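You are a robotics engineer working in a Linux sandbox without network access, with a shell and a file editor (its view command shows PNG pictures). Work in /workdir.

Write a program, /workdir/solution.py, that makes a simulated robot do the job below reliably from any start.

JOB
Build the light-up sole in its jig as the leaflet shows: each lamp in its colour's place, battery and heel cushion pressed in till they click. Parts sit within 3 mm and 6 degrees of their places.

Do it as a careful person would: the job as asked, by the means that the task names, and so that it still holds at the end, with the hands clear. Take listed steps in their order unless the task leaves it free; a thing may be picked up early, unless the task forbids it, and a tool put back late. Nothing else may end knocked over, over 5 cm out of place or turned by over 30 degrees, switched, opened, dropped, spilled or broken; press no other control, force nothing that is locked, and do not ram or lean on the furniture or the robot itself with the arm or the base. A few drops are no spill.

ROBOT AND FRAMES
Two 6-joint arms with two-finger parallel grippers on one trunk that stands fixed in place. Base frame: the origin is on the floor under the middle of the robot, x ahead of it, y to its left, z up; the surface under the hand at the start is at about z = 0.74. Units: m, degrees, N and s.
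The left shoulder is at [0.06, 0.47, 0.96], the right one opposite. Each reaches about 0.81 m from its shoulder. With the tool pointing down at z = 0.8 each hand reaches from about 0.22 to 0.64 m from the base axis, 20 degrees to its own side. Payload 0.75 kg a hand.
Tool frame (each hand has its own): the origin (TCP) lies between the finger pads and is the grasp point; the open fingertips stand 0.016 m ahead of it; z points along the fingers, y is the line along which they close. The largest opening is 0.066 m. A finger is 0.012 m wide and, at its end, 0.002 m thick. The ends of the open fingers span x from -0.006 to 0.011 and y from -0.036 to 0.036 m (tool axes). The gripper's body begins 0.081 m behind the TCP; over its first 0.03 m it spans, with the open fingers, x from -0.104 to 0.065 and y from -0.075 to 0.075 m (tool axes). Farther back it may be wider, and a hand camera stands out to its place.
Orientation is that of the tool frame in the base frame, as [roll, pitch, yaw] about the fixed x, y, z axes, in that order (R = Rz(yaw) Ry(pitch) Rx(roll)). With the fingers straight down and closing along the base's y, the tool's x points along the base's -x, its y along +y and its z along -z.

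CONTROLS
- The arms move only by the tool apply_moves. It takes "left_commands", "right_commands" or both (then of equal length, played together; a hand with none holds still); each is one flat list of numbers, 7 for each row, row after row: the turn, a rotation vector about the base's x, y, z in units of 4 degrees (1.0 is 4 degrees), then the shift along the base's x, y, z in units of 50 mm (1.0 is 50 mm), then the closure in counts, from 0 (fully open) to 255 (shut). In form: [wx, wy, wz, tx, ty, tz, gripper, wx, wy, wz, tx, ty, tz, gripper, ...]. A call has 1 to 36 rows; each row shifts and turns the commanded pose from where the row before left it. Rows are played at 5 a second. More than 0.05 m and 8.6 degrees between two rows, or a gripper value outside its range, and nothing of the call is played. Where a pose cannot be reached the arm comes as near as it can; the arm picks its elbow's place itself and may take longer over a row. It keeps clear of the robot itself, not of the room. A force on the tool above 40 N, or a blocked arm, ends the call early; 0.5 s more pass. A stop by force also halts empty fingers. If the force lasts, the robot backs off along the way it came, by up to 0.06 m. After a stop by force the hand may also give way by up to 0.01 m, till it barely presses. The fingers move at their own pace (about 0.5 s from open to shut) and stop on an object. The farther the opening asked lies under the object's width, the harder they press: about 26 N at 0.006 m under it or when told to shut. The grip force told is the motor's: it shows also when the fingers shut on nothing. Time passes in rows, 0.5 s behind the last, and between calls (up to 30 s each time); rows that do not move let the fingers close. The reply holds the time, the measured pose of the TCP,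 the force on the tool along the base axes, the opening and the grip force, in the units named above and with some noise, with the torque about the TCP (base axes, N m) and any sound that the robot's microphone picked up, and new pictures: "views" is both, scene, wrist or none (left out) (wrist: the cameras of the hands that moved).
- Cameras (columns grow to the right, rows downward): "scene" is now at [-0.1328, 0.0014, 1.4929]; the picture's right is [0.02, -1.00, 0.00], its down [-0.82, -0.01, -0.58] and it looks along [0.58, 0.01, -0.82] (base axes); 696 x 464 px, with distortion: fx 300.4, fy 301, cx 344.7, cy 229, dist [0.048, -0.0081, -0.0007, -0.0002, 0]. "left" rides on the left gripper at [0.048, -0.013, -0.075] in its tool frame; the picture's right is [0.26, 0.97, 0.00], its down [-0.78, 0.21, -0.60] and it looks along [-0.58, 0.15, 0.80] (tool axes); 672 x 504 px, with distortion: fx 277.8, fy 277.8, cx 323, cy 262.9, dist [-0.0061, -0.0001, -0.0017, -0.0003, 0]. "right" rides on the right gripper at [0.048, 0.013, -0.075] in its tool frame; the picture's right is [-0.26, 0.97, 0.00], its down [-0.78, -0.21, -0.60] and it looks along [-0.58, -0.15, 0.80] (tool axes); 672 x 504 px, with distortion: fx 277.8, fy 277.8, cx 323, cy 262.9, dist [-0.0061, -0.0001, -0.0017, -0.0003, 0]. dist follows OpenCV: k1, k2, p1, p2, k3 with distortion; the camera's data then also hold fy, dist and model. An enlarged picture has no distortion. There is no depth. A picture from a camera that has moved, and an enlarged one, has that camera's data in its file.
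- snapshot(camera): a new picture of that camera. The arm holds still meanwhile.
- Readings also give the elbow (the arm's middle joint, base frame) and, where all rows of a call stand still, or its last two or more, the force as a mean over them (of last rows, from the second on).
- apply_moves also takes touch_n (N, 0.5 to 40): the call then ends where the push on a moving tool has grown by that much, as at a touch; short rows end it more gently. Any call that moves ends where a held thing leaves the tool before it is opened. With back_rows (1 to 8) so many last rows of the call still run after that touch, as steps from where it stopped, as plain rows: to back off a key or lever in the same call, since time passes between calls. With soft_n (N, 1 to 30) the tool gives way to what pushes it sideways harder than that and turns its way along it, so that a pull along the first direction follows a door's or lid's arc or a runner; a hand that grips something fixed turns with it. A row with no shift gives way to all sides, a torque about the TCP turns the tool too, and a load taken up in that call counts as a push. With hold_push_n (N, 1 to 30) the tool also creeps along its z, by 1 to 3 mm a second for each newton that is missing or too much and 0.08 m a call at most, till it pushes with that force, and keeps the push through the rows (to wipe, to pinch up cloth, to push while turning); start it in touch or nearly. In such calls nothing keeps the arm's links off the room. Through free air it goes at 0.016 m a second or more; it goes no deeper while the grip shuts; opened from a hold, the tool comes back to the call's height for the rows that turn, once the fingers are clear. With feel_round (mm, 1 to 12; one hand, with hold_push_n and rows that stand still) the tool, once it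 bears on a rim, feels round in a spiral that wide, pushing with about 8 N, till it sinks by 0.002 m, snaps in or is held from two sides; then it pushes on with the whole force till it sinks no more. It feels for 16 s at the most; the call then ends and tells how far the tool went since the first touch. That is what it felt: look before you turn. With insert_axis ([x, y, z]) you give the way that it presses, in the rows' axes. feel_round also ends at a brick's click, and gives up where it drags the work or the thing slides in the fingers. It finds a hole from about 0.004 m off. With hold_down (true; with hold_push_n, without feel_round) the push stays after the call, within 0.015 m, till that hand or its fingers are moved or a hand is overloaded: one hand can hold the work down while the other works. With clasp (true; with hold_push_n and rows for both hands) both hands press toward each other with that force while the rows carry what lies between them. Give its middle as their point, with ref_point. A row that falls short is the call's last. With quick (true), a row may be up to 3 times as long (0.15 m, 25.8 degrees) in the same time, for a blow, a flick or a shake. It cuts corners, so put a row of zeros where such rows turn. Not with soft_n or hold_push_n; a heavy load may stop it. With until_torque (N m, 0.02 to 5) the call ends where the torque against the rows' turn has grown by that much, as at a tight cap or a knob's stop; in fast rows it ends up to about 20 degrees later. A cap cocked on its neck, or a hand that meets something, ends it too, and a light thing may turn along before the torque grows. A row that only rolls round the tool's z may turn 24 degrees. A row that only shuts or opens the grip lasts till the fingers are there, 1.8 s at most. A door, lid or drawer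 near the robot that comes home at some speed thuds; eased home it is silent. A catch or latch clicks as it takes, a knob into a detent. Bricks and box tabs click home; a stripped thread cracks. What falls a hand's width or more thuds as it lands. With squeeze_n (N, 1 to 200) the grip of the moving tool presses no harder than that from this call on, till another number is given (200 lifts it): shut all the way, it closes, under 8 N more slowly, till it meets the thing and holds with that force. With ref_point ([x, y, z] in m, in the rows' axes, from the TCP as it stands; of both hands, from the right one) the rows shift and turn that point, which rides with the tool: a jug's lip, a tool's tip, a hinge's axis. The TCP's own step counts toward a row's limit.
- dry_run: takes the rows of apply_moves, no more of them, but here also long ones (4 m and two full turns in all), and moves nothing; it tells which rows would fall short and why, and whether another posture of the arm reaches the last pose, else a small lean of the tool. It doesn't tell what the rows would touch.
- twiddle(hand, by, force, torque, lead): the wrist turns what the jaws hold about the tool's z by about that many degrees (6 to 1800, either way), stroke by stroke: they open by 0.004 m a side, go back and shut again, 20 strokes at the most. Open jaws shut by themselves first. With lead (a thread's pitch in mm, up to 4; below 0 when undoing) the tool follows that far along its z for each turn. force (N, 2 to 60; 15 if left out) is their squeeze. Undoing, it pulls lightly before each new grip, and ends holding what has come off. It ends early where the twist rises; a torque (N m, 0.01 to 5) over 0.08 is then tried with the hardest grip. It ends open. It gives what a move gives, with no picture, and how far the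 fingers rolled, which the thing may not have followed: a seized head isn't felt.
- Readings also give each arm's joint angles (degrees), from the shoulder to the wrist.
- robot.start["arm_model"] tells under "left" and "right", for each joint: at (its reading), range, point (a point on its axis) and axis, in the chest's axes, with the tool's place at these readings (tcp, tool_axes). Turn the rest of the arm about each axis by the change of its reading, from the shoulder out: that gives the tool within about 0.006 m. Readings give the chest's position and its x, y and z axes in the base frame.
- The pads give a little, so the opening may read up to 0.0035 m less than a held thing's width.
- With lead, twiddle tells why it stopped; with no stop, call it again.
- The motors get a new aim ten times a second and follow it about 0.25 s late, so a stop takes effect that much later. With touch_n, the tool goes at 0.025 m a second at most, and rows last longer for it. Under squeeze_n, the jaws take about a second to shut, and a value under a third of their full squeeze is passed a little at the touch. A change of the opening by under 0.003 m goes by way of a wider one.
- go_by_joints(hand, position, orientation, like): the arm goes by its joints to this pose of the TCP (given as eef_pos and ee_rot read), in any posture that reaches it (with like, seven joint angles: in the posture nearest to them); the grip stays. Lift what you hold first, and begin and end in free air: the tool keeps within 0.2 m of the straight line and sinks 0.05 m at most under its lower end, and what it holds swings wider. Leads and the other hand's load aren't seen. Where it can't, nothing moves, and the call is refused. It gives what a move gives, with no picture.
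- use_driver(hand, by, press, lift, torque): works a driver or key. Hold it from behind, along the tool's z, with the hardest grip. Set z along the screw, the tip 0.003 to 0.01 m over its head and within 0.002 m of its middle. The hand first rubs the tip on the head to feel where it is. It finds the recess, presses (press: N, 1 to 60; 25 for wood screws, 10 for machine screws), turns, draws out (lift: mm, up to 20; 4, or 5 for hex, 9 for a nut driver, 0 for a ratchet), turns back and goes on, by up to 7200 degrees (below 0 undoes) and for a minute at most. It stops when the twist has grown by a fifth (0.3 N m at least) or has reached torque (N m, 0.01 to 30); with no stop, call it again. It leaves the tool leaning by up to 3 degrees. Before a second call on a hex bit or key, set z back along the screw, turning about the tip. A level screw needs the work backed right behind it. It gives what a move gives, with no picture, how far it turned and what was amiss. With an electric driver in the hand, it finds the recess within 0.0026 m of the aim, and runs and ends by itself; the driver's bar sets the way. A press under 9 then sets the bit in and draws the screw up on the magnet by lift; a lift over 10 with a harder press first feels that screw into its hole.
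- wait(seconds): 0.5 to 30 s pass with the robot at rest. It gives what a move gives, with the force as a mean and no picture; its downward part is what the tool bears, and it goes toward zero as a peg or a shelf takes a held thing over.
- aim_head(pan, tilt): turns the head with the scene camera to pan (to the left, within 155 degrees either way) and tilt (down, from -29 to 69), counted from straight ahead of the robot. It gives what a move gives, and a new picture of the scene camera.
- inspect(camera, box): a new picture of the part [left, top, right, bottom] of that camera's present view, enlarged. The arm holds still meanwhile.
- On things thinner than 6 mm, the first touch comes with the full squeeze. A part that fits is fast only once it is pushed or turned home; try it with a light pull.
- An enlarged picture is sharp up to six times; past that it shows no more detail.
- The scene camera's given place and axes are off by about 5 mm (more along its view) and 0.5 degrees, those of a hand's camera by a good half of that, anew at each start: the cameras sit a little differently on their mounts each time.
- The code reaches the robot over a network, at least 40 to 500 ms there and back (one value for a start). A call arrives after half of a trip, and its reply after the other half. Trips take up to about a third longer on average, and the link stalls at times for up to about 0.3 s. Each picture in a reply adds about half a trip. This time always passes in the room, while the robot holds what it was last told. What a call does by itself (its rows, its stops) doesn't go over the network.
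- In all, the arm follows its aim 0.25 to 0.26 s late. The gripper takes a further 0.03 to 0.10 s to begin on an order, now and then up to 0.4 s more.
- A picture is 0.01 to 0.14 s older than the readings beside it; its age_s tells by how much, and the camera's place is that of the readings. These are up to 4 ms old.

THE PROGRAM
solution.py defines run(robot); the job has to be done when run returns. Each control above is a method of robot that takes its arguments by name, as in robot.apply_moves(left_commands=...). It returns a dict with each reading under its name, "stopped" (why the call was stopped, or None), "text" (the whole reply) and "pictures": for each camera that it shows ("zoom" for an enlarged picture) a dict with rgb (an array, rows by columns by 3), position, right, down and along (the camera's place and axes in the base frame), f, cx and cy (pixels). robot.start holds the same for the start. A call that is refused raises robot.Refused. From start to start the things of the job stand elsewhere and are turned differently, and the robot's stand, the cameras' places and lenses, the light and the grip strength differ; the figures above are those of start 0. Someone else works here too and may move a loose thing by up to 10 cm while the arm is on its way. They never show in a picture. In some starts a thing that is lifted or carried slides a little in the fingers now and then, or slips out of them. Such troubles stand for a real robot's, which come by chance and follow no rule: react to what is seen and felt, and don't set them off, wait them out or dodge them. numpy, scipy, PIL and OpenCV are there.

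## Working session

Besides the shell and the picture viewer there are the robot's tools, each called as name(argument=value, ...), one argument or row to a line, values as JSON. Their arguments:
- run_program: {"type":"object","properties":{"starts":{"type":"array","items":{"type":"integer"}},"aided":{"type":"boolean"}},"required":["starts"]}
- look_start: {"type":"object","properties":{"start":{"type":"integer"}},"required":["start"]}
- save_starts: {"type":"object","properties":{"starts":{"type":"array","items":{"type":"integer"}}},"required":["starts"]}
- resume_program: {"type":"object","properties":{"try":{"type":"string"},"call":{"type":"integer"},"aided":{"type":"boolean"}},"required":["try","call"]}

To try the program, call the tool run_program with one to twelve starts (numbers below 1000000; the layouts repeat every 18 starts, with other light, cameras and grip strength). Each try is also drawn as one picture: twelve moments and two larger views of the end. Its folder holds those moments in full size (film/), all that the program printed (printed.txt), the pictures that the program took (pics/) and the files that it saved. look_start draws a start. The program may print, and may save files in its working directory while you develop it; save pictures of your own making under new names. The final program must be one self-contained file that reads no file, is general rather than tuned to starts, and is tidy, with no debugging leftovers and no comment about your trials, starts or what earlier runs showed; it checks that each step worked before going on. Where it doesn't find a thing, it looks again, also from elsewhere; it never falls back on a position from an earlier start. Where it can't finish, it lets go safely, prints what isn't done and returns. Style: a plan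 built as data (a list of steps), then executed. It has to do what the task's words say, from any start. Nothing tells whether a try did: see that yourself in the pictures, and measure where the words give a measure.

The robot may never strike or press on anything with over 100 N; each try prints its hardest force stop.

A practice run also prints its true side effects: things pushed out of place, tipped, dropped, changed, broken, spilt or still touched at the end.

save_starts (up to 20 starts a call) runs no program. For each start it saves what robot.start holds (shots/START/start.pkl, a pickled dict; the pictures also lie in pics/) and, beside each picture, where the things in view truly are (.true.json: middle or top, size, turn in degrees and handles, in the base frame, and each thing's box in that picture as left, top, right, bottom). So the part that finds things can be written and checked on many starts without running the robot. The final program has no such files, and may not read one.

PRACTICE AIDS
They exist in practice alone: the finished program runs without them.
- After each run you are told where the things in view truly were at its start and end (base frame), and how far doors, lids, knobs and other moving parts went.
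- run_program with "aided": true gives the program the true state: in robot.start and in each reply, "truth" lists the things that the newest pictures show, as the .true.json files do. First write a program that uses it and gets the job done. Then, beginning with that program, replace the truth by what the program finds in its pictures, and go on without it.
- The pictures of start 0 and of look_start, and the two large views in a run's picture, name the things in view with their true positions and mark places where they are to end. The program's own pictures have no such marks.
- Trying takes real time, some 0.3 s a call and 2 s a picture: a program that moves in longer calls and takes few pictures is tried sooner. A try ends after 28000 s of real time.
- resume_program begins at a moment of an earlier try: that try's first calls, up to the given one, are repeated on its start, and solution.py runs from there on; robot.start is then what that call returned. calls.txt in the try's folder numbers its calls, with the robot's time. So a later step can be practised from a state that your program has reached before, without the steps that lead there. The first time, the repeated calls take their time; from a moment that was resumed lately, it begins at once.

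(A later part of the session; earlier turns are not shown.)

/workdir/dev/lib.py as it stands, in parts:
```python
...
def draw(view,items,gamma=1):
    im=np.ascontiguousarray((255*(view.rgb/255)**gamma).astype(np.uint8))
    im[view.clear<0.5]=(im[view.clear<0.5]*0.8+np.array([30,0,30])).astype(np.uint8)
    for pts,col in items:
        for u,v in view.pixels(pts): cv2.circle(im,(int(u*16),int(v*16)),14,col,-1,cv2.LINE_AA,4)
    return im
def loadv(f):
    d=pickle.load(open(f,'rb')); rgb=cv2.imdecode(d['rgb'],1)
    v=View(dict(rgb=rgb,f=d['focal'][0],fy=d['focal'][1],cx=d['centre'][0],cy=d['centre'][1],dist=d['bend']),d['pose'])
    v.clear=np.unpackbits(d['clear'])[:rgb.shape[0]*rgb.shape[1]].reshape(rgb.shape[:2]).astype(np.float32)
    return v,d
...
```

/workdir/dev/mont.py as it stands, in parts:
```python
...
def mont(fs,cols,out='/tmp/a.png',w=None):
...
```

```bash
cd /workdir; for f in dev/hook.py dev/x7.py dev/ed.py dev/lib.py dev/summ.py dev/t14.py dev/build.py; do echo "### $f"; cat $f; done; ls dev
```

```text
### dev/hook.py
import pickle as _pickle, time as _time, traceback as _tb
np.set_printoptions(precision=2, suppress=True, linewidth=220)
_LOG = []
_STATE = {'calls': 0}
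_NOTES = open('notes.txt', 'w')
def note(*a):
    print(f"[{_STATE['calls']}]", *[round(float(x), 2) if isinstance(x, (float, np.floating)) else x for x in a], flush=True, file=_NOTES)
    if a[0] in ('SETBACK', 'STOP'): print(f"[{_STATE['calls']}]", *a)
class _Rec:
    def __init__(s, robot): s.r = robot; s.start = robot.start; s.Refused = robot.Refused
    def __getattr__(s, name):
        def f(**k):
            r = getattr(s.r, name)(**k); _STATE['calls'] += 1
            _LOG.append((_STATE['calls'], name, k, {a: b for a, b in r.items() if a != 'pictures'}))
            if r.get('stopped') or 'out of reach' in r['text']: note('STOP', r.get('stopped'), [l for l in r['text'].split('\n') if 'reach' in l])
            if r.get('heard'): note('HEARD', r['heard'])
            return r
        return f
_VIEWS = []
_old_view = View.__init__
def _keep(view, tag, **extra):
    _pickle.dump(dict(rgb=cv2.imencode('.png', view.rgb.astype(np.uint8))[1], clear=np.packbits(view.clear > 0.5), pose=view.pose, focal=view.focal, centre=view.centre, bend=view.bend, **extra),
                 open(f"v{_STATE['calls']:04d}_{tag}.pkl", 'wb'))
_old_look = Arm.look
def _look(self, *a, **k):
    v = _old_look(self, *a, **k); _keep(v, self.side, tool=self.tool(), joints=self.joints, opening=self.opening); return v
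Arm.look = _look
_old_blook = Bench.look
def _blook(self, *a, **k):
    v = _old_blook(self, *a, **k); _keep(v, 'scene'); return v
Bench.look = _blook
def _finish():
    _pickle.dump(_LOG, open('log.pkl', 'wb'))
### dev/x7.py
def run(robot):
    try: _run(_Rec(robot))
    except Exception: _tb.print_exc()
    _finish()
def _run(robot):
    job = Job(robot); job.prepare()
    while job.bench.to_do() and job.advance(): pass
    print('NOT DONE' if job.bench.to_do() else 'ALL DONE', [s.kind.name for s in job.bench.to_do()], dict((k.kind.name, v) for k, v in job.attempts.items() if v > 2))
### dev/ed.py
def sub(f,a,b):
    f='/workdir/'+f; s=open(f).read(); assert s.count(a)==1,(f,a,s.count(a)); open(f,'w').write(s.replace(a,b))
def cut(f,a,b,new):
    f='/workdir/'+f; s=open(f).read(); i=s.index(a); j=s.index(b,i) if b else len(s); open(f,'w').write(s[:i]+new+s[j:])
G,T,A,V,B,P,J=['src/'+n+'.py' for n in('10_geometry','20_things','30_arm','40_vision','50_bench','60_planner','70_job')]
### dev/lib.py
import sys; sys.path.insert(0,'/workdir/dev')
import build, pickle, json, glob, time
from mont import mont
open('/tmp/sol_lib.py','w').write(build.text())
exec(compile(build.text(),'/tmp/sol_lib.py','exec'))
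np.set_printoptions(precision=2,suppress=True,linewidth=200)
def draw(view,items,gamma=1):
    im=np.ascontiguousarray((255*(view.rgb/255)**gamma).astype(np.uint8))
    im[view.clear<0.5]=(im[view.clear<0.5]*0.8+np.array([30,0,30])).astype(np.uint8)
    for pts,col in items:
        for u,v in view.pixels(pts): cv2.circle(im,(int(u*16),int(v*16)),14,col,-1,cv2.LINE_AA,4)
    return im
def loadv(f):
    d=pickle.load(open(f,'rb')); rgb=cv2.imdecode(d['rgb'],1)
    v=View(dict(rgb=rgb,f=d['focal'][0],fy=d['focal'][1],cx=d['centre'][0],cy=d['centre'][1],dist=d['bend']),d['pose'])
    v.clear=np.unpackbits(d['clear'])[:rgb.shape[0]*rgb.shape[1]].reshape(rgb.shape[:2]).astype(np.float32)
    return v,d
BYNAME={s.kind.name:s.kind for s in PLAN}
def note(*a): pass
class FakeLink:
    def __init__(s,start): s.readings=start
def joint_log(run,side,lo=0,hi=9999):
    """(call, aims before each row, measured joints)"""
    L=pickle.load(open(f'/workdir/runs/{run}/log.pkl','rb')); st=pickle.load(open('/workdir/shots/0/start.pkl','rb'))
    arm=Arm(FakeLink(st),side); pose=None; out=[]
    for n,name,k,r in L:
        if 'left_eef_pos' in r: arm.link.readings=r
        if name=='go_by_joints' and k['hand']==side:
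            pose=shift(*np.array(k['position'])*1e3); pose[:3,:3]=Rotation.from_euler('xyz',k['orientation'],degrees=True).as_matrix()
        if name=='apply_moves' and side+'_commands' in k and pose is not None:
            aims=[]
            for row in np.reshape(k[side+'_commands'],(-1,7)):
                p=pose[:3,3]+row[3:6]*50; pose=nudge(np.r_[0,0,0,row[:3]*4])@pose; pose[:3,3]=p
                if lo<=n<=hi: aims.append(arm.solve(pose,slack=100))
            if r['stopped']: pose=arm.read_pose()
            if lo<=n<=hi: out.append((n,np.array(aims),arm.joints,r))
    return out
### dev/summ.py
import sys,re,glob
import numpy as np
def arr(l): return np.array(re.findall(r'\[([^\[\]]*)\]',l)[1].split(),float)
for d in sorted(sum((glob.glob(f'/workdir/runs/{a}*') for a in sys.argv[1:]),[])):
    print(d.split('/')[-1]); row=''
    for l in open(d+'/notes.txt'):
        w=l.split(); t=w[1]
        if t=='PLAN':
            if row: print(row)
            m=re.search(r'PLAN (.*) (left|right) (\w+) (\S+) (\S+) tilt (\S+)',l); row=f' {w[0]:6}{m[1][:12]:12} {m[2][0]}{"" if m[3]=="True" else " relay"} t{float(m[6]):.0f}'; sinks=bears=0
        elif t=='sink': sinks+=1
        elif t=='bear': bears+=1
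        elif t=='grip': row+=f' s{sinks}'
        elif t in('held','inhand'): a=arr(l); row+=f' {t[0]}({float(w[2]):.1f} {a[0]:.1f},{a[1]:.1f})'
        elif t=='base': a=arr(l); row+=f' b({float(w[2]):.1f}/{w[3]} {a[0]:.1f},{a[1]:.1f})'
        elif t=='SET': a=arr(l); row+=f' SET n{bears} z{a[2]:.1f}'; bears=0
        elif t in('CLICK','HEARD','SETBACK','STOP'): row+=' '+' '.join(w[1:])[:60]
    print(row)
### dev/t14.py
from lib import *
NAMES={'flasher module':MODULE,'sole stiffener':STIFFENER,'forefoot pad':PAD,'lamp capsule':RED,'midsole':MIDSOLE,'flasher battery':BATTERY,'heel cushion':CUSHION}
def fake(n):
    things=[]
    for f in glob.glob(f'../shots/{n}/pics/*.true.json'):
        for t in json.load(open(f))['things']:
            if not any(t['centre']==u['centre'] for u in things): things.append(t)
    b=Bench.__new__(Bench); b.done=[]; b.loose=[]; b.leaflet=[]
    b.sole=None
    for t in things:
        c=np.array(t['centre'])*1000
        if t['name']=='outsole': b.sole=shift(c[0],c[1],SOLE_Z)@turn('z',t['yaw'])
        elif t['name'] in NAMES: b.loose.append(Part(NAMES[t['name']],shift(c[0],c[1],TABLE_Z)@turn('z',t['yaw'])))
    if b.sole is None: return None
    b.leaflet=[block((b.sole[0,3]+175,900),b.sole[1,3]+np.array([-110,250]),(740,1020))]
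    plates = [block((-134.5, 134.5), (-65, 65), (-22, -14)), block((-156, 156), (-13, 13), (-22, -19))]
    bolts = [block((x - 5, x + 5), (-5, 5), (-22, -15)) for x in (-145.5, 145.5)]
    pins = [block((x - 5.5, x + 5.5), (y - 5.5, y + 5.5), (-14, -5)) for x, y in JIG_PINS]
    b.outsole = put(b.sole, np.vstack([at_height(inset(OUTSOLE, -1), z) for z in (-14, 0)]))
    b.jig = [put(b.sole, body) for body in plates + bolts + pins] + [b.outsole]
    return b
st=pickle.load(open('../shots/0/start.pkl','rb')); arms=[Arm(FakeLink(st),s) for s in ('left','right')]
if __name__=='__main__':
  for n in map(int,sys.argv[1:]):
    b=fake(n)
    if b is None: print(n,'no sole'); continue
    row=f'{n} ({len(b.loose)}):'; t0=time.time()
    for p in list(b.loose):
        last=9 if p.kind is RED else max(i for i,s in enumerate(PLAN) if s.kind is p.kind)
        if last and not can_take(arms,p,b.terrain(without=p,after=PLAN[:last])):
            c=plan_carry(b,arms,PLAN[7 if last==9 else last],p,False); row+=f' [{p.kind.name[:3]} {c and round(c.cost)}{c and ("f" if c.grasp.risk>99 else "")}]'
            if c: b.loose=[q for q in b.loose if q is not p]+[Part(p.kind,c.end)]
    for step in PLAN:
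        kind=RED if step.kind in LAMPS else step.kind
        row+=' '+kind.name[:3]
        for hop in range(4):
            ps=[p for p in b.loose if p.kind is kind]
            if not ps: row+='?'; break
            p=ps[0]; c=plan_carry(b,arms,step,p,True)
            if not c: row+=' NONE'+str(p.pose[:2,3]); break
            b.loose=[q for q in b.loose if q is not p]
            row+=f'{c.grasp.arm.side[0].upper()}{c.cost:.0f}'+('*' if c.grasp.grip.risk>2 else '')+('f' if c.grasp.risk>99 else '')
            if c.to_seat: break
            b.loose.insert(0,Part(kind,c.end))
        b.done.append(step)
    print(row,round(time.time()-t0))
### dev/build.py
"""Concatenate src into solution.py; with arguments, append dev files."""
import sys, glob
def text(extra=()):
    return ''.join(open(f).read() for f in sorted(glob.glob('/workdir/src/*.py')))+''.join('\n\n'+open(f).read() for f in extra)
if __name__=='__main__':
    t=text(sys.argv[1:]); open('/workdir/solution.py','w').write(t); compile(t,'solution.py','exec'); print(t.count('\n'),'lines')
ba_sole.py
build.py
cal.pkl
cal_pnp.py
e1.py
e2.py
e3.py
e4.py
e5.py
e6.py
ed.py
explib.py
hook.py
lib.py
mont.py
sole_m.npy
summ.py
t1.py
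t10.py
t11.py
t12.py
t13.py
t14.py
t15.py
t2.py
t3.py
t4.py
t5.py
t6.py
t7.py
t8.py
t9.py
vis0.py
x1.py
x2.py
x3.py
x4.py
x5.py
x6.py
x7.py
```

```bash
cd /workdir; python3 dev/summ.py 021_start26; grep -n -A60 "PLAN midsole" runs/021_start26/notes.txt | cut -c1-220 | head -120
```

```text
021_start26
 [46]  flasher modu l t25 s4 h(1.0 0.1,0.4) h(1.0 -0.0,-0.1) b(1.0/220 0.8,0.6) SET n1 z-4.8
 [74]  stiffener    l t32 s4 h(1.0 1.3,0.1) h(1.0 -0.0,0.1) b(1.0/358 1.1,0.4) SET n4 z-5.5
 [104] forefoot pad l relay t25 s3 h(1.0 -0.3,0.3)
 [123] forefoot pad r t32 s4 h(1.0 0.9,0.1) h(1.0 0.0,-0.0) b(1.0/264 -0.4,-0.3) SET n2 z-5.3
 [153] battery      l t25 s5 h(0.9 0.5,0.5) h(1.0 0.1,-0.1) b(1.0/76 -0.0,0.1) SET n2 z-3.6 HEARD snap
 [197] blue lamp    l t25 s3 h(1.0 1.8,0.3) h(0.5 0.0,0.1) b(1.0/209 0.8,0.1) SET n2 z-5.5
 [226] red lamp     l t38 s5 h(1.0 0.7,0.1) h(1.0 0.0,0.0) b(1.0/112 1.2,-0.1) SET n5 z-4.4
 [258] green lamp   r t38 s4 h(0.8 0.4,0.1) h(1.0 -0.1,-0.0) b(1.0/81 -0.2,-0.2) SET n3 z-5.8
 [287] red lamp     r t43 s8 h(1.0 0.5,0.1) h(1.0 -0.1,-0.1) b(1.0/139 -0.2,0.0) SET n4 z-4.8
 [322] green lamp   l t25 s6 h(1.0 0.8,0.2) h(0.9 -0.1,-0.0) b(1.0/143 0.9,-0.1) SET n2 z-5.0
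 [352] blue lamp    r t25 s5 h(0.4 0.1,-1.2) h(0.5 0.3,1.3) b(1.0/79 0.0,0.1) SET n2 z-5.8
 [381] midsole      r relay t32 s4 h(1.0 4.1,-0.1) STOP stopped in row 4 (right hand): the held thing left the  SETBACK the right arm was stopped: stopped in row 4 (right h
 [398] midsole      r relay t32 s4 h(1.0 1.9,-0.8) STOP stopped in row 5 (right hand): the held thing left the  SETBACK the right arm was stopped: stopped in row 5 (right h
 [414] midsole      r relay t25 s3 h(1.0 4.8,0.7) STOP stopped in row 5 (right hand): the held thing left the  SETBACK the right arm was stopped: stopped in row 5 (right h
 [429] midsole      r relay t32 s3 h(1.0 2.6,-0.8) STOP stopped in row 5 (right hand): the held thing left the  SETBACK the right arm was stopped: stopped in row 5 (right h
 [444] midsole      r relay t25 s4 h(1.0 2.2,-1.1) STOP stopped in row 5 (right hand): the held thing left the  SETBACK the right arm was stopped: stopped in row 5 (right h
 [460] midsole      r relay t25 s5 h(1.0 4.2,-0.2) STOP stopped in row 5 (right hand): the held thing left the  SETBACK the right arm was stopped: stopped in row 5 (right h
 [477] midsole      r relay t25 s3 h(1.0 4.5,0.1) SETBACK the midsole has slipped out of the fingers
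 [494] midsole      l t25 s5 h(1.0 0.6,-0.2) h(1.0 0.0,0.0) b(1.0/48 0.1,1.6) SET n7 z-4.6 h(1.0 0.1,-0.2) b(1.0/37 0.5,1.3) SET n7 z1.2
 [547] flasher modu l relay t25 s3 h(0.6 0.7,0.3)
 [567] flasher modu l t25 s4 h(1.0 0.8,0.3) h(1.0 0.0,0.0) b(1.0/113 0.0,0.4) SET n2 z-4.1 SETBACK no forefoot pad is to be seen within reach SETBACK no forefoot pad is to be seen within reach SETBACK no forefoot pad is to be seen within reach SETBACK no forefoot pad is to be seen within reach SETBACK no forefoot pad is to be seen within reach SETBACK no forefoot pad is to be seen within reach
356:[381] PLAN midsole right False 5.76 21 tilt 32.0 8 34 [ 709.17 -300.77  740.  ] [  0.51  62.61  49.16  27.4   43.99 131.5 ] [51.43 53.68 67.62 13.93 88.89 19.61]
357-[384] loose midsole 1.0 325 [-3.06  1.08  0.28 -0.21  0.3   2.25]
358-[386]     sink 13 [-4.84  0.32 10.31 -0.06  0.52  0.12] [-0.02 -0.1   2.    0.19 -0.36 -0.36]
359-[387]     sink 12 [-1.12 -1.49 10.99 -0.02  0.2   0.03] [ 0.05 -0.02  1.73  0.34 -0.41 -0.61]
360-[388]     sink 3 [-1.06 -0.49  2.1  -0.11  0.64 -0.34] [-0.09 -0.03  1.62 -0.19 -0.11  0.28]
361-[389]     sink 1 [ 0.45 -0.51  0.77 -0.23  0.31  0.01] [-0.03  0.07  1.34 -0.2  -0.19  0.02]
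362-[390] grip midsole 21 18.4 33.2
363-[391] held 0.96 196 [ 4.06 -0.13  2.52 -1.03 -0.23  2.02]
364-[392] STOP stopped in row 4 (right hand): the held thing left the tool; the commanded pose is now the measured one []
365-[392] SETBACK the right arm was stopped: stopped in row 4 (right hand): the held thing left the tool; the commanded pose is now the measured one
366-[398] rise flasher module 0.98 -0.21 0.22 0.47
367-[398] rise stiffener 0.95 -0.61 0.71 1.03
368-[398] rise forefoot pad 1.0 -0.91 0.08 0.7
369-[398] rise battery 1.0 -0.59 -0.19 0.57
370-[398] rise blue lamp 0.95 0.4 0.44 0.13
371-[398] rise red lamp 0.8 0.16 0.2 0.06
372-[398] rise green lamp 0.68 -0.03 -0.0 0.05
373-[398] rise red lamp 0.95 -0.01 0.04 0.2
374-[398] rise green lamp 1.0 -0.27 -0.26 0.03
375-[398] rise blue lamp 1.0 0.18 0.24 0.27
376-[398] rise midsole 0.39 -17.89 0.9 7.77
377:[398] PLAN midsole right False 5.77 21 tilt 32.0 8 34 [ 709.61 -297.86  740.  ] [  0.8   62.77  48.83  27.18  44.02 131.95] [51.43 53.68 67.62 13.93 88.89 19.61]
378-[400] loose midsole 1.0 317 [-3.18  1.18  0.41 -0.21  0.35 -0.24]
379-[402]     sink 13 [ 1.61 -0.34 13.99 -0.17 -0.16  0.05] [ 0.07  0.7  -0.29 -0.34  0.34  0.22]
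380-[403]     sink 3 [ 0.08 -0.34  4.74 -0.14 -0.14 -0.06] [-0.    0.3   0.35 -0.25  0.12  0.17]
381-[404]     sink 1 [-0.44 -0.23  1.48 -0.14 -0.03 -0.06] [-0.04  0.25  0.6  -0.21  0.03  0.14]
382-[405]     sink 0 [-0.72 -0.34 -0.39 -0.18  0.01 -0.04] [-0.03  0.19  0.83 -0.2  -0.09  0.07]
383-[406] grip midsole 21 19.7 32.9
384-[407] held 0.97 194 [ 1.91 -0.8   1.17 -0.19 -0.26  0.73]
385-[408] STOP stopped in row 5 (right hand): the held thing left the tool; the commanded pose is now the measured one []
386-[408] SETBACK the right arm was stopped: stopped in row 5 (right hand): the held thing left the tool; the commanded pose is now the measured one
387-[414] rise flasher module 0.98 -0.2 0.2 0.47
388-[414] rise stiffener 0.95 -0.61 0.71 1.03
389-[414] rise forefoot pad 1.0 -0.89 0.09 0.69
390-[414] rise battery 1.0 -0.59 -0.18 0.56
391-[414] rise blue lamp 0.98 0.42 0.46 0.13
392-[414] rise red lamp 0.8 0.16 0.19 0.06
393-[414] rise green lamp 0.66 -0.02 0.0 0.06
394-[414] rise red lamp 0.95 -0.01 0.05 0.21
395-[414] rise green lamp 1.0 -0.25 -0.24 0.03
396-[414] rise blue lamp 1.0 0.17 0.23 0.27
397-[414] rise midsole 0.39 -18.0 0.96 7.89
398:[414] PLAN midsole right False 5.67 21 tilt 25.0 8 34 [ 707.28 -290.82  740.  ] [  3.46  62.56  46.73  15.84  48.89 147.99] [51.76 63.34 45.12 11.66 94.9  22.22]
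399-[416] loose midsole 1.0 331 [-2.86  1.45  0.35 -0.22  0.48  2.97]
400-[418]     sink 13 [ 1.77 -1.   13.84 -0.25 -0.32  0.14] [-0.1   0.7  -0.24 -0.28  0.2  -0.06]
401-[419]     sink 3 [ 0.56  0.28  5.52 -0.17 -0.33  0.22] [-0.07  0.48 -0.13 -0.15  0.34 -0.2 ]
402-[420]     sink 1 [-0.86  0.81 -0.65  0.1  -0.13 -0.12] [ 0.    0.45  0.73  0.24 -0.33 -0.27]
403-[421] grip midsole 21 19.3 32.4
404-[422] held 0.98 187 [ 4.81  0.69  2.45 -1.06 -0.19  2.98]
405-[423] STOP stopped in row 5 (right hand): the held thing left the tool; the commanded pose is now the measured one []
406-[423] SETBACK the right arm was stopped: stopped in row 5 (right hand): the held thing left the tool; the commanded pose is now the measured one
407-[429] rise flasher module 0.98 -0.22 0.23 0.46
408-[429] rise stiffener 0.95 -0.61 0.72 1.03
409-[429] rise forefoot pad 1.0 -0.9 0.09 0.68
410-[429] rise battery 1.0 -0.59 -0.18 0.56
411-[429] rise blue lamp 0.93 0.41 0.45 0.14
412-[429] rise red lamp 0.8 0.17 0.21 0.07
413-[429] rise green lamp 0.66 -0.05 -0.02 0.05
414-[429] rise red lamp 0.95 -0.01 0.05 0.2
415-[429] rise green lamp 1.0 -0.25 -0.24 0.03
416-[429] rise blue lamp 1.0 0.17 0.23 0.27
417-[429] rise midsole 0.38 -17.9 0.91 7.78
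418:[429] PLAN midsole right False 5.8 21 tilt 32.0 8 34 [ 716.9  -280.77  740.  ] [  3.4   60.94  52.58  23.02  39.13 141.86] [51.43 53.68 67.62 13.93 88.89 19.61]
419-[431] loose midsole 1.0 317 [-3.95  0.66  1.15 -0.16  0.44 -2.7 ]
420-[433]     sink 13 [-0.53 -0.12 16.25  0.02 -0.19  0.18] [-0.11  0.    0.79  0.21  0.04 -0.37]
421-[434]     sink 3 [-2.33 -0.31  1.81 -0.08  0.21  0.25] [-0.14  0.1   1.18  0.3   0.01 -0.65]
422-[435]     sink 1 [-1.58 -0.54 -0.84 -0.12  0.27  0.06] [-0.14  0.14  1.26  0.23 -0.06 -0.57]
423-[436] grip midsole 21 19.3 32.8
424-[437] held 0.96 194 [ 2.65 -0.75  1.4  -0.46 -0.29  0.95]
425-[438] STOP stopped in row 5 (right hand): the held thing left the tool; the commanded pose is now the measured one []
426-[438] SETBACK the right arm was stopped: stopped in row 5 (right hand): the held thing left the tool; the commanded pose is now the measured one
427-[444] rise flasher module 0.98 -0.22 0.22 0.45
428-[444] rise stiffener 0.95 -0.6 0.71 1.02
429-[444] rise forefoot pad 1.0 -0.9 0.09 0.69
430-[444] rise battery 1.0 -0.59 -0.18 0.56
431-[444] rise blue lamp 0.93 0.4 0.44 0.14
432-[444] rise red lamp 0.8 0.17 0.21 0.06
433-[444] rise green lamp 0.66 -0.05 -0.03 0.05
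434-[444] rise red lamp 0.95 -0.01 0.04 0.21
435-[444] rise green lamp 1.0 -0.26 -0.25 0.03
436-[444] rise blue lamp 1.0 0.16 0.22 0.27
437-[444] rise midsole 0.39 -17.9 0.91 7.78
438:[444] PLAN midsole right False 5.71 21 tilt 25.0 8 34 [ 714.18 -269.88  740.  ] [  6.37  61.56  48.76  11.47  46.18 158.87] [51.76 63.34 45.12 11.66 94.9  22.22]
439-[446] loose midsole 1.0 332 [-3.73  0.41 -0.75 -0.19  0.53  2.46]
440-[448]     sink 13 [ 0.99 -1.14 12.97 -0.16  0.06 -0.09] [ 0.11  0.75 -0.2  -0.26  0.46  0.2 ]
441-[449]     sink 3 [ 1.42  0.31  6.23 -0.19 -0.44 -0.17] [ 0.    0.17  0.43 -0.44 -0.13  0.44]
442-[450]     sink 1 [-0.22  0.06  2.06 -0.24 -0.09 -0.03] [ 0.23  0.23  0.47 -0.45  0.14  0.43]
443-[451]     sink 0 [-0.37 -0.62  0.59 -0.28 -0.02 -0.02] [ 0.17  0.16  0.63 -0.45  0.14  0.37]
444-[452] grip midsole 21 19.0 33.0
445-[453] held 0.97 181 [ 2.2  -1.08  0.99  0.06 -0.31  0.65]
446-[454] STOP stopped in row 5 (right hand): the held thing left the tool; the commanded pose is now the measured one []
447-[454] SETBACK the right arm was stopped: stopped in row 5 (right hand): the held thing left the tool; the commanded pose is now the measured one
448-[460] rise flasher module 0.98 -0.22 0.22 0.45
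449-[460] rise stiffener 0.95 -0.61 0.72 1.04
450-[460] rise forefoot pad 1.0 -0.91 0.1 0.7
451-[460] rise battery 1.0 -0.59 -0.18 0.56
452-[460] rise blue lamp 0.95 0.41 0.45 0.13
453-[460] rise red lamp 0.8 0.16 0.2 0.06
454-[460] rise green lamp 0.68 -0.06 -0.04 0.05
455-[460] rise red lamp 0.95 -0.01 0.05 0.21
456-[460] rise green lamp 1.0 -0.26 -0.25 0.03
457-[460] rise blue lamp 1.0 0.17 0.23 0.27
458-[460] rise midsole 0.39 -17.96 0.94 7.84
459:[460] PLAN midsole right False 5.73 21 tilt 25.0 8 34 [ 716.37 -265.24  740.  ] [  6.8   62.4   47.05  11.1   46.98 159.61] [51.76 63.34 45.12 11.66 94.9  22.22]
460-[462] loose midsole 1.0 314 [-3.51  0.44  0.26 -0.19  0.54 -0.5 ]
461-[464]     sink 13 [ 0.7  -0.17 13.99 -0.05 -0.23  0.04] [-0.08  0.41  0.41 -0.05 -0.09 -0.05]
462-[465]     sink 3 [ 0.72 -0.27  6.08 -0.12 -0.26  0.03] [-0.03  0.18  0.37 -0.18  0.15  0.02]
463-[466]     sink 1 [ 0.52 -0.4   3.05 -0.13 -0.19 -0.02] [-0.09  0.15  0.47 -0.19  0.17  0.03]
464-[467]     sink 0 [ 0.18 -0.3   1.02 -0.15 -0.11 -0.02] [-0.12  0.14  0.56 -0.19  0.16  0.03]
465-[468]     sink -0.5 [-0.29  0.72 -0.39 -0.16 -0.12  0.06] [-0.04  0.12  0.74 -0.19 -0.    0.02]
466-[469] grip midsole 21 19.0 32.3
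467-[470] held 0.97 183 [ 4.15 -0.18  2.1  -0.53 -0.27  1.81]
468-[471] STOP stopped in row 5 (right hand): the held thing left the tool; the commanded pose is now the measured one []
469-[471] SETBACK the right arm was stopped: stopped in row 5 (right hand): the held thing left the tool; the commanded pose is now the measured one
470-[477] rise flasher module 0.98 -0.2 0.2 0.45
471-[477] rise stiffener 0.95 -0.62 0.72 1.03
472-[477] rise forefoot pad 1.0 -0.9 0.09 0.69
473-[477] rise battery 1.0 -0.59 -0.19 0.56
474-[477] rise blue lamp 0.98 0.4 0.44 0.13
475-[477] rise red lamp 0.8 0.17 0.21 0.06
```

```bash
cd /workdir; ls runs/021_start26 | grep -v pkl; ls runs/021_start26/film; cut -c1-250 runs/021_start22/notes.txt | grep -v "sink\|bear\|sighting" | head -60; cat runs/021_start22/printed.txt | tail -30
```

```text
calls.txt
film
film.png
notes.txt
pics
printed.txt
solution.py
00_0s.png
01_40s.png
02_88s.png
03_156s.png
04_230s.png
05_325s.png
06_449s.png
07_620s.png
08_812s.png
09_1001s.png
10_1179s.png
11_1359s.png
[24] calibrated [-0.83  0.35 -0.47  1.28  1.01  0.05 -2.36 -1.37  0.55  1.53  2.83 -0.97 -0.48  0.06  0.01] [0.56 0.34 6.71 0.25 0.24 0.14]
[39] calibrated [-0.47  0.18 -0.39  2.15  0.81  1.6   1.83 -3.56  0.5   1.14  1.65  2.4   0.14 -0.09 -0.06] [0.19 0.23 0.28 0.08 0.09 0.08]
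[46] rise flasher module 0.0 0.0 0.0 0.0
[46] PLAN flasher module left True 2.13 42 tilt 25.0 5.5 55 [598.83 238.07 740.  ] [15.04 66.41 39.9  24.37 75.94 79.58] [  46.75   62.79   43.58  -22.42   56.68 -125.02]
[48] loose flasher module 1.0 143 [-0.04  0.22 -0.99 -0.02 -0.06  1.71] [ -3.55   0.8  -10.29]
[48] SETBACK the left arm cannot reach that far
[53] rise flasher module 0.0 0.0 0.0 0.0
[53] PLAN flasher module left True 2.13 42 tilt 25.0 5.5 55 [598.85 238.06 740.  ] [15.04 66.42 39.88 24.37 75.95 79.59] [  46.75   62.79   43.58  -22.42   56.68 -125.02]
[55] loose flasher module 1.0 143 [ 0.03  0.26 -0.82 -0.02 -0.05  1.72] [ -3.38   0.77 -10.28]
[55] SETBACK the left arm cannot reach that far
[60] rise flasher module 0.0 0.0 0.0 0.0
[60] PLAN flasher module left True 2.14 42 tilt 25.0 5.5 55 [598.98 238.11 740.  ] [15.03 66.46 39.79 24.37 75.99 79.6 ] [  46.75   62.79   43.59  -22.42   56.67 -125.02]
[62] loose flasher module 1.0 143 [ 0.19  0.21 -0.88 -0.02 -0.04  1.73] [ -3.84   0.45 -10.27]
[62] SETBACK the left arm cannot reach that far
[67] rise flasher module 0.0 0.0 0.0 0.0
[67] PLAN flasher module left True 0.93 42 tilt 25.0 5.5 55 [599.2  237.98 740.  ] [ 32.76  62.39  48.11 -27.95  68.88 -84.74] [  46.75   62.79   43.58  -22.42   56.68 -125.02]
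[70] loose flasher module 1.0 143 [ 0.16  0.19 -0.54 -0.02 -0.03  1.81] [-2.89  1.03  7.81]
[75] grip flasher module 42 41.2 20.9
[76] held 1.0 105 [-0.37  0.16 -0.05 -0.08 -0.03  0.25]
[80] held 1.0 105 [-0.07 -0.08  0.09 -0.01  0.01  0.09]
[80] base 1.0 206 [-0.08  1.24 -0.82  0.06 -0.03  0.  ]
[85] SET flasher module 3.93 [-0.27 -0.1  -3.54  0.1   0.12  0.01]
[91] rise flasher module 0.95 0.21 0.84 0.28
[91] DONE flasher module
[94] rise flasher module 0.94 0.22 0.81 0.29
[94] rise stiffener 0.24 -7.23 2.74 1.73
[94] PLAN stiffener right False 4.87 15 tilt 25.0 8 28 [363.54  17.67 740.  ] [ 67.24  52.86  67.63 -31.22  52.25 -98.46] [ 62.54  59.2   54.58 -26.8   74.79 -66.37]
[97] SETBACK the stiffener is no longer where it was
[102] rise flasher module 0.95 0.23 0.8 0.29
[102] rise stiffener 0.24 -7.34 2.74 1.8
[102] PLAN stiffener right True 3.37 15 tilt 43.0 8 28 [401.1   58.75 740.  ] [ 70.6   64.28  51.91 -51.24  57.26 -86.5 ] [33.3  68.19 40.28 42.64 53.96 99.63]
[104] loose stiffener 1.0 167 [-0.13 -0.23  0.62  0.2  -0.02 -1.12] [-3.48 -0.73 -1.12]
[109] grip stiffener 15 14.1 20.6
[110] held 0.9 100 [ 0.28 -0.55  0.13 -0.15  0.11  0.78]
[115] held 0.69 75 [-0.16  0.26 -0.13  0.06  0.02 -0.03]
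[115] base 1.0 161 [ 0.12 -0.33 -0.   -0.07 -0.06  0.04]
[120] SET stiffener 6.0 [-0.79 -0.38 -5.39 -0.62 -0.04 -0.  ]
[126] rise flasher module 0.98 -0.45 0.49 0.32
[126] rise stiffener 0.99 -0.76 -0.44 0.28
[126] DONE stiffener
[129] rise flasher module 0.98 -0.45 0.51 0.34
[129] rise stiffener 0.99 -0.75 -0.45 0.28
[129] rise forefoot pad 0.28 2.2 7.89 3.06
[129] PLAN forefoot pad left False 3.87 30 tilt 32.0 8 43 [705.93 287.13 740.  ] [  18.42   59.86   55.58  -12.34   32.69 -160.94] [  59.     60.23   54.82  -13.63   33.37 -158.58]
[131] loose forefoot pad 1.0 135 [ 0.08 -0.03 -1.11 -0.03  0.07 -0.7 ] [-1.69  2.04 -6.7 ]
[136] grip forefoot pad 30 29.0 21.3
[137] held 1.0 96 [ 0.65  0.12  0.51  0.08 -0.02 -0.18]
[137] SETBACK the left arm cannot reach that far
[48] SETBACK the left arm cannot reach that far
[55] SETBACK the left arm cannot reach that far
[62] SETBACK the left arm cannot reach that far
[97] SETBACK the stiffener is no longer where it was
Putting it back: the left arm cannot reach that far
[137] SETBACK the left arm cannot reach that far
Traceback (most recent call last):
  File "solution.py", line 1530, in run
    try: _run(_Rec(robot))
         ~~~~^^^^^^^^^^^^^
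  File "solution.py", line 1535, in _run
    while job.bench.to_do() and job.advance(): pass
                                ~~~~~~~~~~~^^
  File "solution.py", line 1478, in advance
    self.attempt(self.fetch, step)
    ~~~~~~~~~~~~^^^^^^^^^^^^^^^^^^
  File "solution.py", line 1491, in attempt
    self.withdraw()
    ~~~~~~~~~~~~~^^
  File "solution.py", line 1452, in withdraw
    arm.glide(shift(z=max(15, 815 - arm.tool()[2, 3])) @ arm.tool())
    ~~~~~~~~~^^^^^^^^^^^^^^^^^^^^^^^^^^^^^^^^^^^^^^^^^^^^^^^^^^^^^^^
  File "solution.py", line 447, in glide
    start, goal = self.tool(), self.must_solve(pose)
                               ~~~~~~~~~~~~~~~^^^^^^
  File "solution.py", line 392, in must_solve
    raise Setback(f'the {self.side} arm cannot reach that far')
<run_path>.Setback: the left arm cannot reach that far
```

```bash
cd /workdir; grep -h -A12 "PLAN midsole" runs/021_start29/notes.txt runs/021_start18/notes.txt | grep -v sink | cut -c1-200; sed -n 476,600p runs/021_start26/notes.txt | grep -v "rise" | cut -c1-200; cd dev; cat > /tmp/v.py <<'E'
from lib import *
ims=[]
for f in ['021_start26/v0384_right','021_start26/v0391_right','021_start26/v0422_right']:
    v,d=loadv('../runs/'+f+'.pkl'); ims.append(draw(v,[]))
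import glob
for r in ['021_start29','021_start18']:
    n=[l for l in open(f'../runs/{r}/notes.txt') if 'grip midsole' in l][0]; n=int(n.split(']')[0][1:])+1
    f=glob.glob(f'../runs/{r}/v{n:04d}_*')[0]; v,d=loadv(f); ims.append(draw(v,[]))
mont(ims)
E
cat mont.py; PYTHONPATH=. python3 /tmp/v.py
```

```text
[420] PLAN midsole right False 5.87 21 tilt 25.0 8 34 [ 666.52 -327.12  740.  ] [  3.34  61.54  49.3   10.83  47.18 151.86] [48.5  61.53 49.32 16.94 87.53 43.75]
[423] loose midsole 1.0 239 [-2.27  1.17  1.5  -0.37  0.34 -1.34]
--
[450] PLAN midsole left True 0.73 58.5 tilt 38.0 12 66.0 [ 340.66 -144.15  740.  ] [ 56.27  51.83  75.95  46.13  27.72 110.83] [ 32.01  63.64  46.49  37.95  54.79 106.17]
[452] loose midsole 1.0 316 [-0.91 -0.46 -0.66  0.45  0.45 -0.26]
[457] grip midsole 58.5 58.4 21.0
[458] held 1.0 226 [ 0.6  -0.03  0.65 -0.18 -0.16  0.08]
[462] held 0.99 223 [ 0.07  0.08  0.06 -0.23  0.11 -0.18]
[462] base 0.93 42 [ 0.69 -0.75  0.3  -0.04  0.01 -0.1 ]
--
[402] PLAN midsole right False 13.56 58.5 tilt 25.0 12 66.0 [ 610.43 -272.37  740.  ] [ 16.83  60.06  53.03  25.39  58.24 100.53] [ 39.79  53.97  65.57  24.99  45.62 113.83]
[404] loose midsole 1.0 383 [-2.93 -0.34  1.29  0.24  0.67  2.59]
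[412] grip midsole 58.5 58.3 28.5
[413] held 1.0 282 [ 0.37  0.43 -1.1   0.16  0.24  0.22]
[418]     bear 1.5 [-1.11 -1.03  0.56 -0.02  0.2  -0.09] [-15.  -10.8   9.7] 
[424] rise flasher module 1.0 -0.23 0.28 0.5
--
[424] PLAN midsole left True 11.13 21 tilt 25.0 8 34 [480.69 -89.78 740.  ] [  53.94   62.44   47.18  -23.76   58.72 -118.51] [  37.22   60.7    46.08  -18.25   55.64 -137.49]
[427] loose midsole 1.0 259 [-0.63 -0.45  0.84  0.17  0.45  0.24]
[432] grip midsole 21 19.1 27.7
[433] held 1.0 159 [ 8.48  0.93  3.82  2.3  -0.1  -4.21]
[437] held 0.95 151 [-0.05 -0.   -0.01  0.03  0.07  0.06]
[437] base 0.98 117 [ 0.68  0.47 -0.07 -0.24  0.01  0.02]
[477] PLAN midsole right False 5.83 21 tilt 25.0 8 34 [ 717.8  -254.46  740.  ] [  7.83  63.35  45.1   10.4   47.81 161.13] [51.76 63.34 45.12 11.66 94.9  22.22]
[479] loose midsole 1.0 332 [-3.68  0.4  -0.14 -0.19  0.56  0.86]
[481]     sink 13 [ 1.27 -0.11 15.04 -0.1  -0.21 -0.16] [ 0.21  0.39  0.21 -0.28  0.13  0.32]
[482]     sink 3 [ 0.53 -1.57  4.41  0.07 -0.12 -0.06] [-0.03  0.28  0.51  0.1   0.04 -0.09]
[483]     sink 1 [-0.81 -0.77 -0.13  0.04  0.23  0.01] [-0.25  0.47  0.45  0.12  0.26 -0.1 ]
[484] grip midsole 21 19.2 33.0
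[485] held 0.98 184 [ 4.49  0.08  1.99 -0.66 -0.32  2.07]
[488] SETBACK the midsole has slipped out of the fingers
[494] PLAN midsole left True 0.33 58.5 tilt 25.0 12 66.0 [ 336.07 -143.84  740.  ] [ 57.11  56.64  60.    22.73  47.37 130.17] [ 29.72  61.56  45.49  25.28  63.87 112.82]
[496] loose midsole 1.0 270 [-1.24 -1.21 -0.34  0.43  0.27  2.79]
[498]     sink 17 [-0.17  2.61 18.62  0.24  0.46 -0.68] [-0.45  0.35  0.22  0.49  1.16 -1.02]
[499]     sink 16 [ 0.86  1.29 18.48 -0.03  0.3  -0.31] [-0.53  0.09  0.63  0.69  0.73 -1.32]
[500]     sink 15.5 [ 0.42  0.86 15.91  0.08  0.49 -0.1 ] [-0.57  0.21  0.63  0.8   0.81 -1.34]
[501]     sink 3 [-1.04  1.18  3.59  0.36  0.51 -0.24] [-0.5   0.05  0.75  0.56  1.1  -1.25]
[502]     sink 1 [-0.26  1.17 -0.1   0.36  0.64  0.21] [-0.53  0.07  1.06  0.69  0.79 -1.1 ]
[503] grip midsole 58.5 57.9 32.9
[504] held 1.0 209 [ 0.59 -0.19  0.98  0.33 -0.18  0.  ]
[508] held 1.0 209 [ 0.01  0.03  0.11 -0.13  0.07 -0.08]
[508] base 1.0 48 [ 0.14  1.64 -0.5  -0.09  0.09 -0.18]
[510]     sink 6 [-0.58  3.09  5.94  0.16  0.51 -0.32] [-0.38  0.67 -0.03  0.07  1.02 -0.29]
[511]     sink 4 [-0.9   3.17  5.28  0.17  0.53 -0.37] [-0.52  0.31  0.43  0.13  1.1  -0.66]
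[512]     sink 3 [-1.16  1.3   2.44  0.17  0.57 -0.46] [-0.5   0.46  0.43  0.21  1.1  -0.97]
[513]     sink 2.5 [-1.52  0.45  1.88  0.3   0.73 -0.09] [-0.41  0.36  0.61  0.12  1.12 -0.68]
[514]     bear 1.5 [ 0.33 -0.8  -3.86  0.37  0.53  0.04] [-10.3   5.6   2.2] 
[515]     bear 1.5 [ 0.3  -0.68 -4.15  0.38  0.47 -0.15] [-13.5   6.9   5.2] 
[516]     bear 1.5 [ 0.25 -1.04 -4.27  0.14  0.44 -0.12] [-6.9  3.2  4.5] 
[517]     bear 1.5 [ 0.18 -1.15 -4.42  0.06  0.43 -0.01] [14.  -8.   5.6] 
[518]     bear 1.5 [-0.03 -0.55 -4.15  0.26  0.53 -0.01] [-10.3   5.    3. ] 
[519]     bear 1.5 [-0.09 -0.06 -4.49  0.3   0.57 -0.18] [ 7.6 -5.2  5.2] 
[520]     bear 1.5 [-0.25  0.19 -4.62  0.31  0.48  0.31] [-6.8  2.4  3.3] 
[520] SET midsole 9 [-0.25  0.19 -4.62  0.31  0.48  0.31]
[523] held 1.0 208 [ 0.07 -0.2   0.03  0.01  0.03 -0.25]
[523] base 0.97 37 [ 0.54  1.27 -0.52 -0.1   0.1   0.18]
[525]     sink 6 [ 1.42  3.05  9.68  0.16  0.2  -0.58] [-0.46  0.84 -1.09 -0.15  1.72 -0.3 ]
[526]     sink 4 [ 0.35  1.49  4.74  0.28  0.49 -0.2 ] [-0.45  1.   -1.08 -0.16  1.81 -0.15]
[527]     sink 3 [ 0.48  1.16  3.11  0.3   0.43 -0.16] [-0.5   1.01 -1.04 -0.17  1.75 -0.3 ]
[528]     sink 2.5 [ 0.1   0.55  2.32  0.28  0.42 -0.16] [-0.5   1.03 -1.02 -0.14  1.73 -0.4 ]
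[529]     bear 1.5 [ 1.57 -0.59  1.49 -0.22 -0.06  0.1 ] [14.4 -5.9 13.5] 
[530]     bear 1.5 [ 1.41 -1.18  1.55 -0.29 -0.14  0.02] [ 1.9 -0.3  8.3] 
[531]     bear 1.5 [ 1.06 -1.14  1.31 -0.22 -0.25  0.03] [ 1.7 -1.5  8. ] 
[532]     bear 1.5 [-0.15 -0.72  1.58 -0.32 -0.17  0.19] [ 0.6 -1.   6.5] 
[533]     bear 1.5 [-0.87 -0.54  1.5  -0.26 -0.01  0.11] [-7.8  3.9  7.9] 
[534]     bear 1.5 [-1.47 -0.56  1.37 -0.14  0.03  0.11] [10.4 -6.8  6.9] 
[535]     bear 1.5 [-0.73 -0.8   1.23 -0.11  0.12 -0.02] [ 7.9 -4.6  8.3] 
[535] SET midsole 9 [-0.73 -0.8   1.23 -0.11  0.12 -0.02]
[540]     sink 4 [-0.6   5.38  4.79  0.3   0.38 -0.52] [-0.49 -0.17  1.45  0.47  0.48 -1.11]
[541]     bear 1.5 [ 0.02  2.72 -0.57  0.27  0.34 -0.44] [-6.5 10.3  8. ] 
[547] newcomer flasher module 0.5
[547] PLAN flasher module left False 3.61 42 tilt 25.0 5.5 55 [544.14 106.56 767.  ] [  43.12   54.04   59.7   -23.83   54.8  -112.44] [  54.32   47.26   79.49  -29.51   43.72 -103.12]
[550] stray flasher module 0.71 115 [ 5.86  0.61 -2.79  1.69  0.11  7.16] [ 5.91  0.11 -6.19]
[552]     sink 10.5 [-1.43  1.53 10.9  -0.49 -0.12 -0.4 ] [-0.21 -0.69  2.67  0.02 -1.56  0.13]
[553]     sink 3 [-0.81  1.15  5.64 -0.49 -0.22 -0.51] [-0.23 -1.21  3.28 -0.06 -1.84 -0.08]
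[554]     sink 1 [-0.91  0.68  0.57 -0.38  0.06 -0.48] [-0.25 -1.1   3.47  0.1  -1.97 -0.34]
[555] grip flasher module 42 41.2 33.3
[556] held 0.61 65 [ 0.68  0.34  0.33 -0.39 -0.01  0.89]
[560]     sink 4 [-0.46  2.52  6.06 -0.36  0.01 -0.66] [-0.36 -0.41  1.77  0.06 -1.04 -0.6 ]
[561]     bear 1.5 [-0.06  0.14  1.16 -0.57 -0.01  0.07] [-9.9 12.8  8.6] 
[567] PLAN flasher module left True 0.75 34 tilt 25.0 5.5 47 [432.95  59.94 740.  ] [ 39.72  46.48  81.1   31.16  41.77 110.43] [ 28.64  59.89  49.65  25.97  61.91 110.87]
[569] loose flasher module 1.0 143 [-0.07 -0.09 -0.22  0.03 -0.07  1.87] [-0.99  0.14  1.87]
[571]     sink 10.5 [ 0.97  2.42 14.55 -0.05  0.06 -0.72] [-0.48  0.06  0.35  0.08  0.97 -0.9 ]
[572]     sink 9.5 [-0.74  1.42 10.61  0.11  0.3  -0.39] [-0.43  0.11  0.63  0.16  0.92 -0.96]
[573]     sink 3 [-0.96  1.55  1.85  0.32  0.43 -0.3 ] [-0.45  0.26  0.71  0.06  0.95 -1.02]
[574]     sink 1 [-1.    1.4   0.34  0.32  0.46 -0.31] [-0.49  0.19  0.81  0.14  1.03 -1.25]
[575] grip flasher module 34 32.8 33.0
[576] held 1.0 103 [ 0.81  0.26  0.43 -0.07 -0.02  0.4 ]
[580] held 1.0 104 [ 0.    0.02  0.03  0.13 -0.07  0.03]
[580] base 0.98 113 [ 0.02  0.44 -0.15 -0.03  0.    0.18]
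[581]     sink 6 [-0.01  2.03  8.46  0.22  0.04 -0.57] [-0.05  0.33  0.16 -0.21  0.82 -0.4 ]
[582]     sink 4 [-0.78  2.49  3.38  0.35  0.32 -0.48] [-0.35  0.43  0.42 -0.12  0.9  -0.74]
[583]     sink 3 [-0.38  2.31  3.25  0.3   0.23 -0.43] [-0.46  0.22  0.7  -0.04  0.86 -1.12]
[584]     sink 2.5 [ 0.13  1.57  0.99  0.33  0.26 -0.42] [-0.52  0.51  0.45 -0.    0.96 -1.38]
[585]     bear 1.5 [ 0.09  0.15 -3.34  0.45  0.26  0.14] [-13.9   7.2   3.8] 
[586]     bear 1.5 [ 0.22  0.13 -4.07  0.39  0.16  0.18] [-7.1  5.4  6. ] 
[586] SET flasher module 4.5 [ 0.22  0.13 -4.07  0.39  0.16  0.18]
[592] DONE flasher module
import sys
from PIL import Image, ImageDraw
def mont(fs,cols,out='/tmp/a.png',w=None):
    ims=[Image.open(f).convert('RGB') if isinstance(f,str) else Image.fromarray(f) for f in fs]
    if w: ims=[i.resize((w,int(i.height*w/i.width)),Image.LANCZOS) for i in ims]
    cw=max(i.width for i in ims); ch=max(i.height for i in ims)
    W=Image.new('RGB',(cw*cols,ch*((len(ims)+cols-1)//cols)))
    for k,i in enumerate(ims):
        W.paste(i,((k%cols)*cw,(k//cols)*ch))
        if isinstance(fs[k],str): ImageDraw.Draw(W).text(((k%cols)*cw+2,(k//cols)*ch+2),fs[k].split('/')[-1],fill=(255,255,0))
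    W.save(out)
if __name__=='__main__': mont(sys.argv[3:],int(sys.argv[1]),w=int(sys.argv[2]) or None)Traceback (most recent call last):
  File "/tmp/v.py", line 1, in <module>
    from lib import *
  File "/workdir/dev/lib.py", line 5, in <module>
    exec(compile(build.text(),'/tmp/sol_lib.py','exec'))
    ~~~~^^^^^^^^^^^^^^^^^^^^^^^^^^^^^^^^^^^^^^^^^^^^^^^^
  File "/tmp/sol_lib.py", line 14, in <module>
    import cv2
ModuleNotFoundError: No module named 'cv2'
```

```bash
cd /workdir/dev; sed -i 's/^mont(ims)/mont(ims,3,w=520)/' /tmp/v.py; cp /tmp/v.py v.py; python3 v.py
```

```text
(no output)
```

View /tmp/a.png

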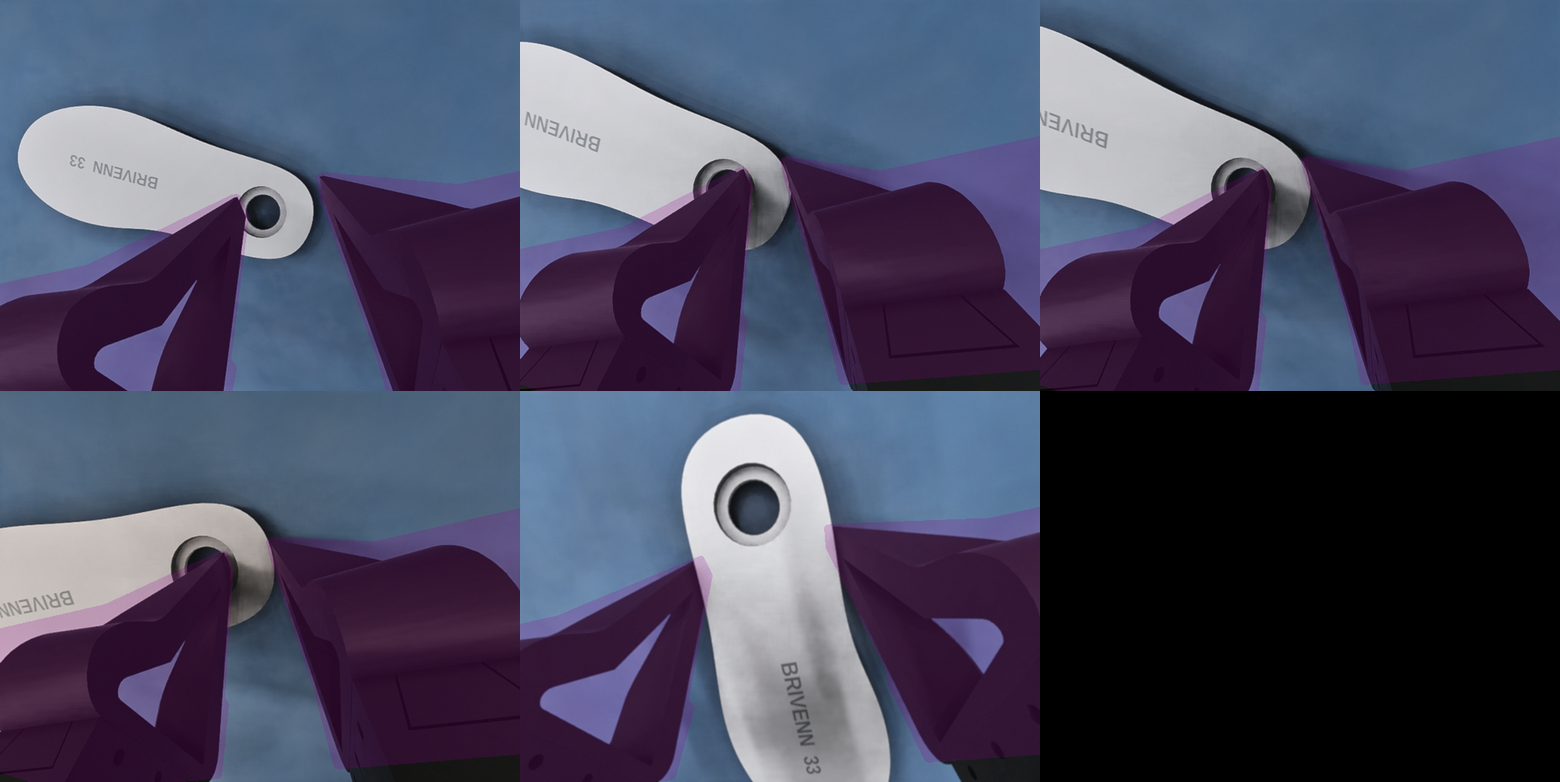

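```bash
cd /workdir/dev; ls ../runs/021_start26/v05[0-4]*; cat > v.py <<'E'
from lib import *
ims=[]
for f in ['v0494_check','v0508_hover','v0523_hover','v0547_check']:
    v,d=loadv('../runs/021_start26/'+f+'.pkl'); v.clear[:]=1; ims.append(draw(v,[]))
mont(ims,2,w=760)
E
python3 v.py
```

```text
../runs/021_start26/v0504_left.pkl
../runs/021_start26/v0508_hover.pkl
../runs/021_start26/v0508_left.pkl
../runs/021_start26/v0523_hover.pkl
../runs/021_start26/v0523_left.pkl
../runs/021_start26/v0545_scene.pkl
../runs/021_start26/v0546_scene.pkl
../runs/021_start26/v0547_check.pkl
../runs/021_start26/v0547_scene.pkl
```

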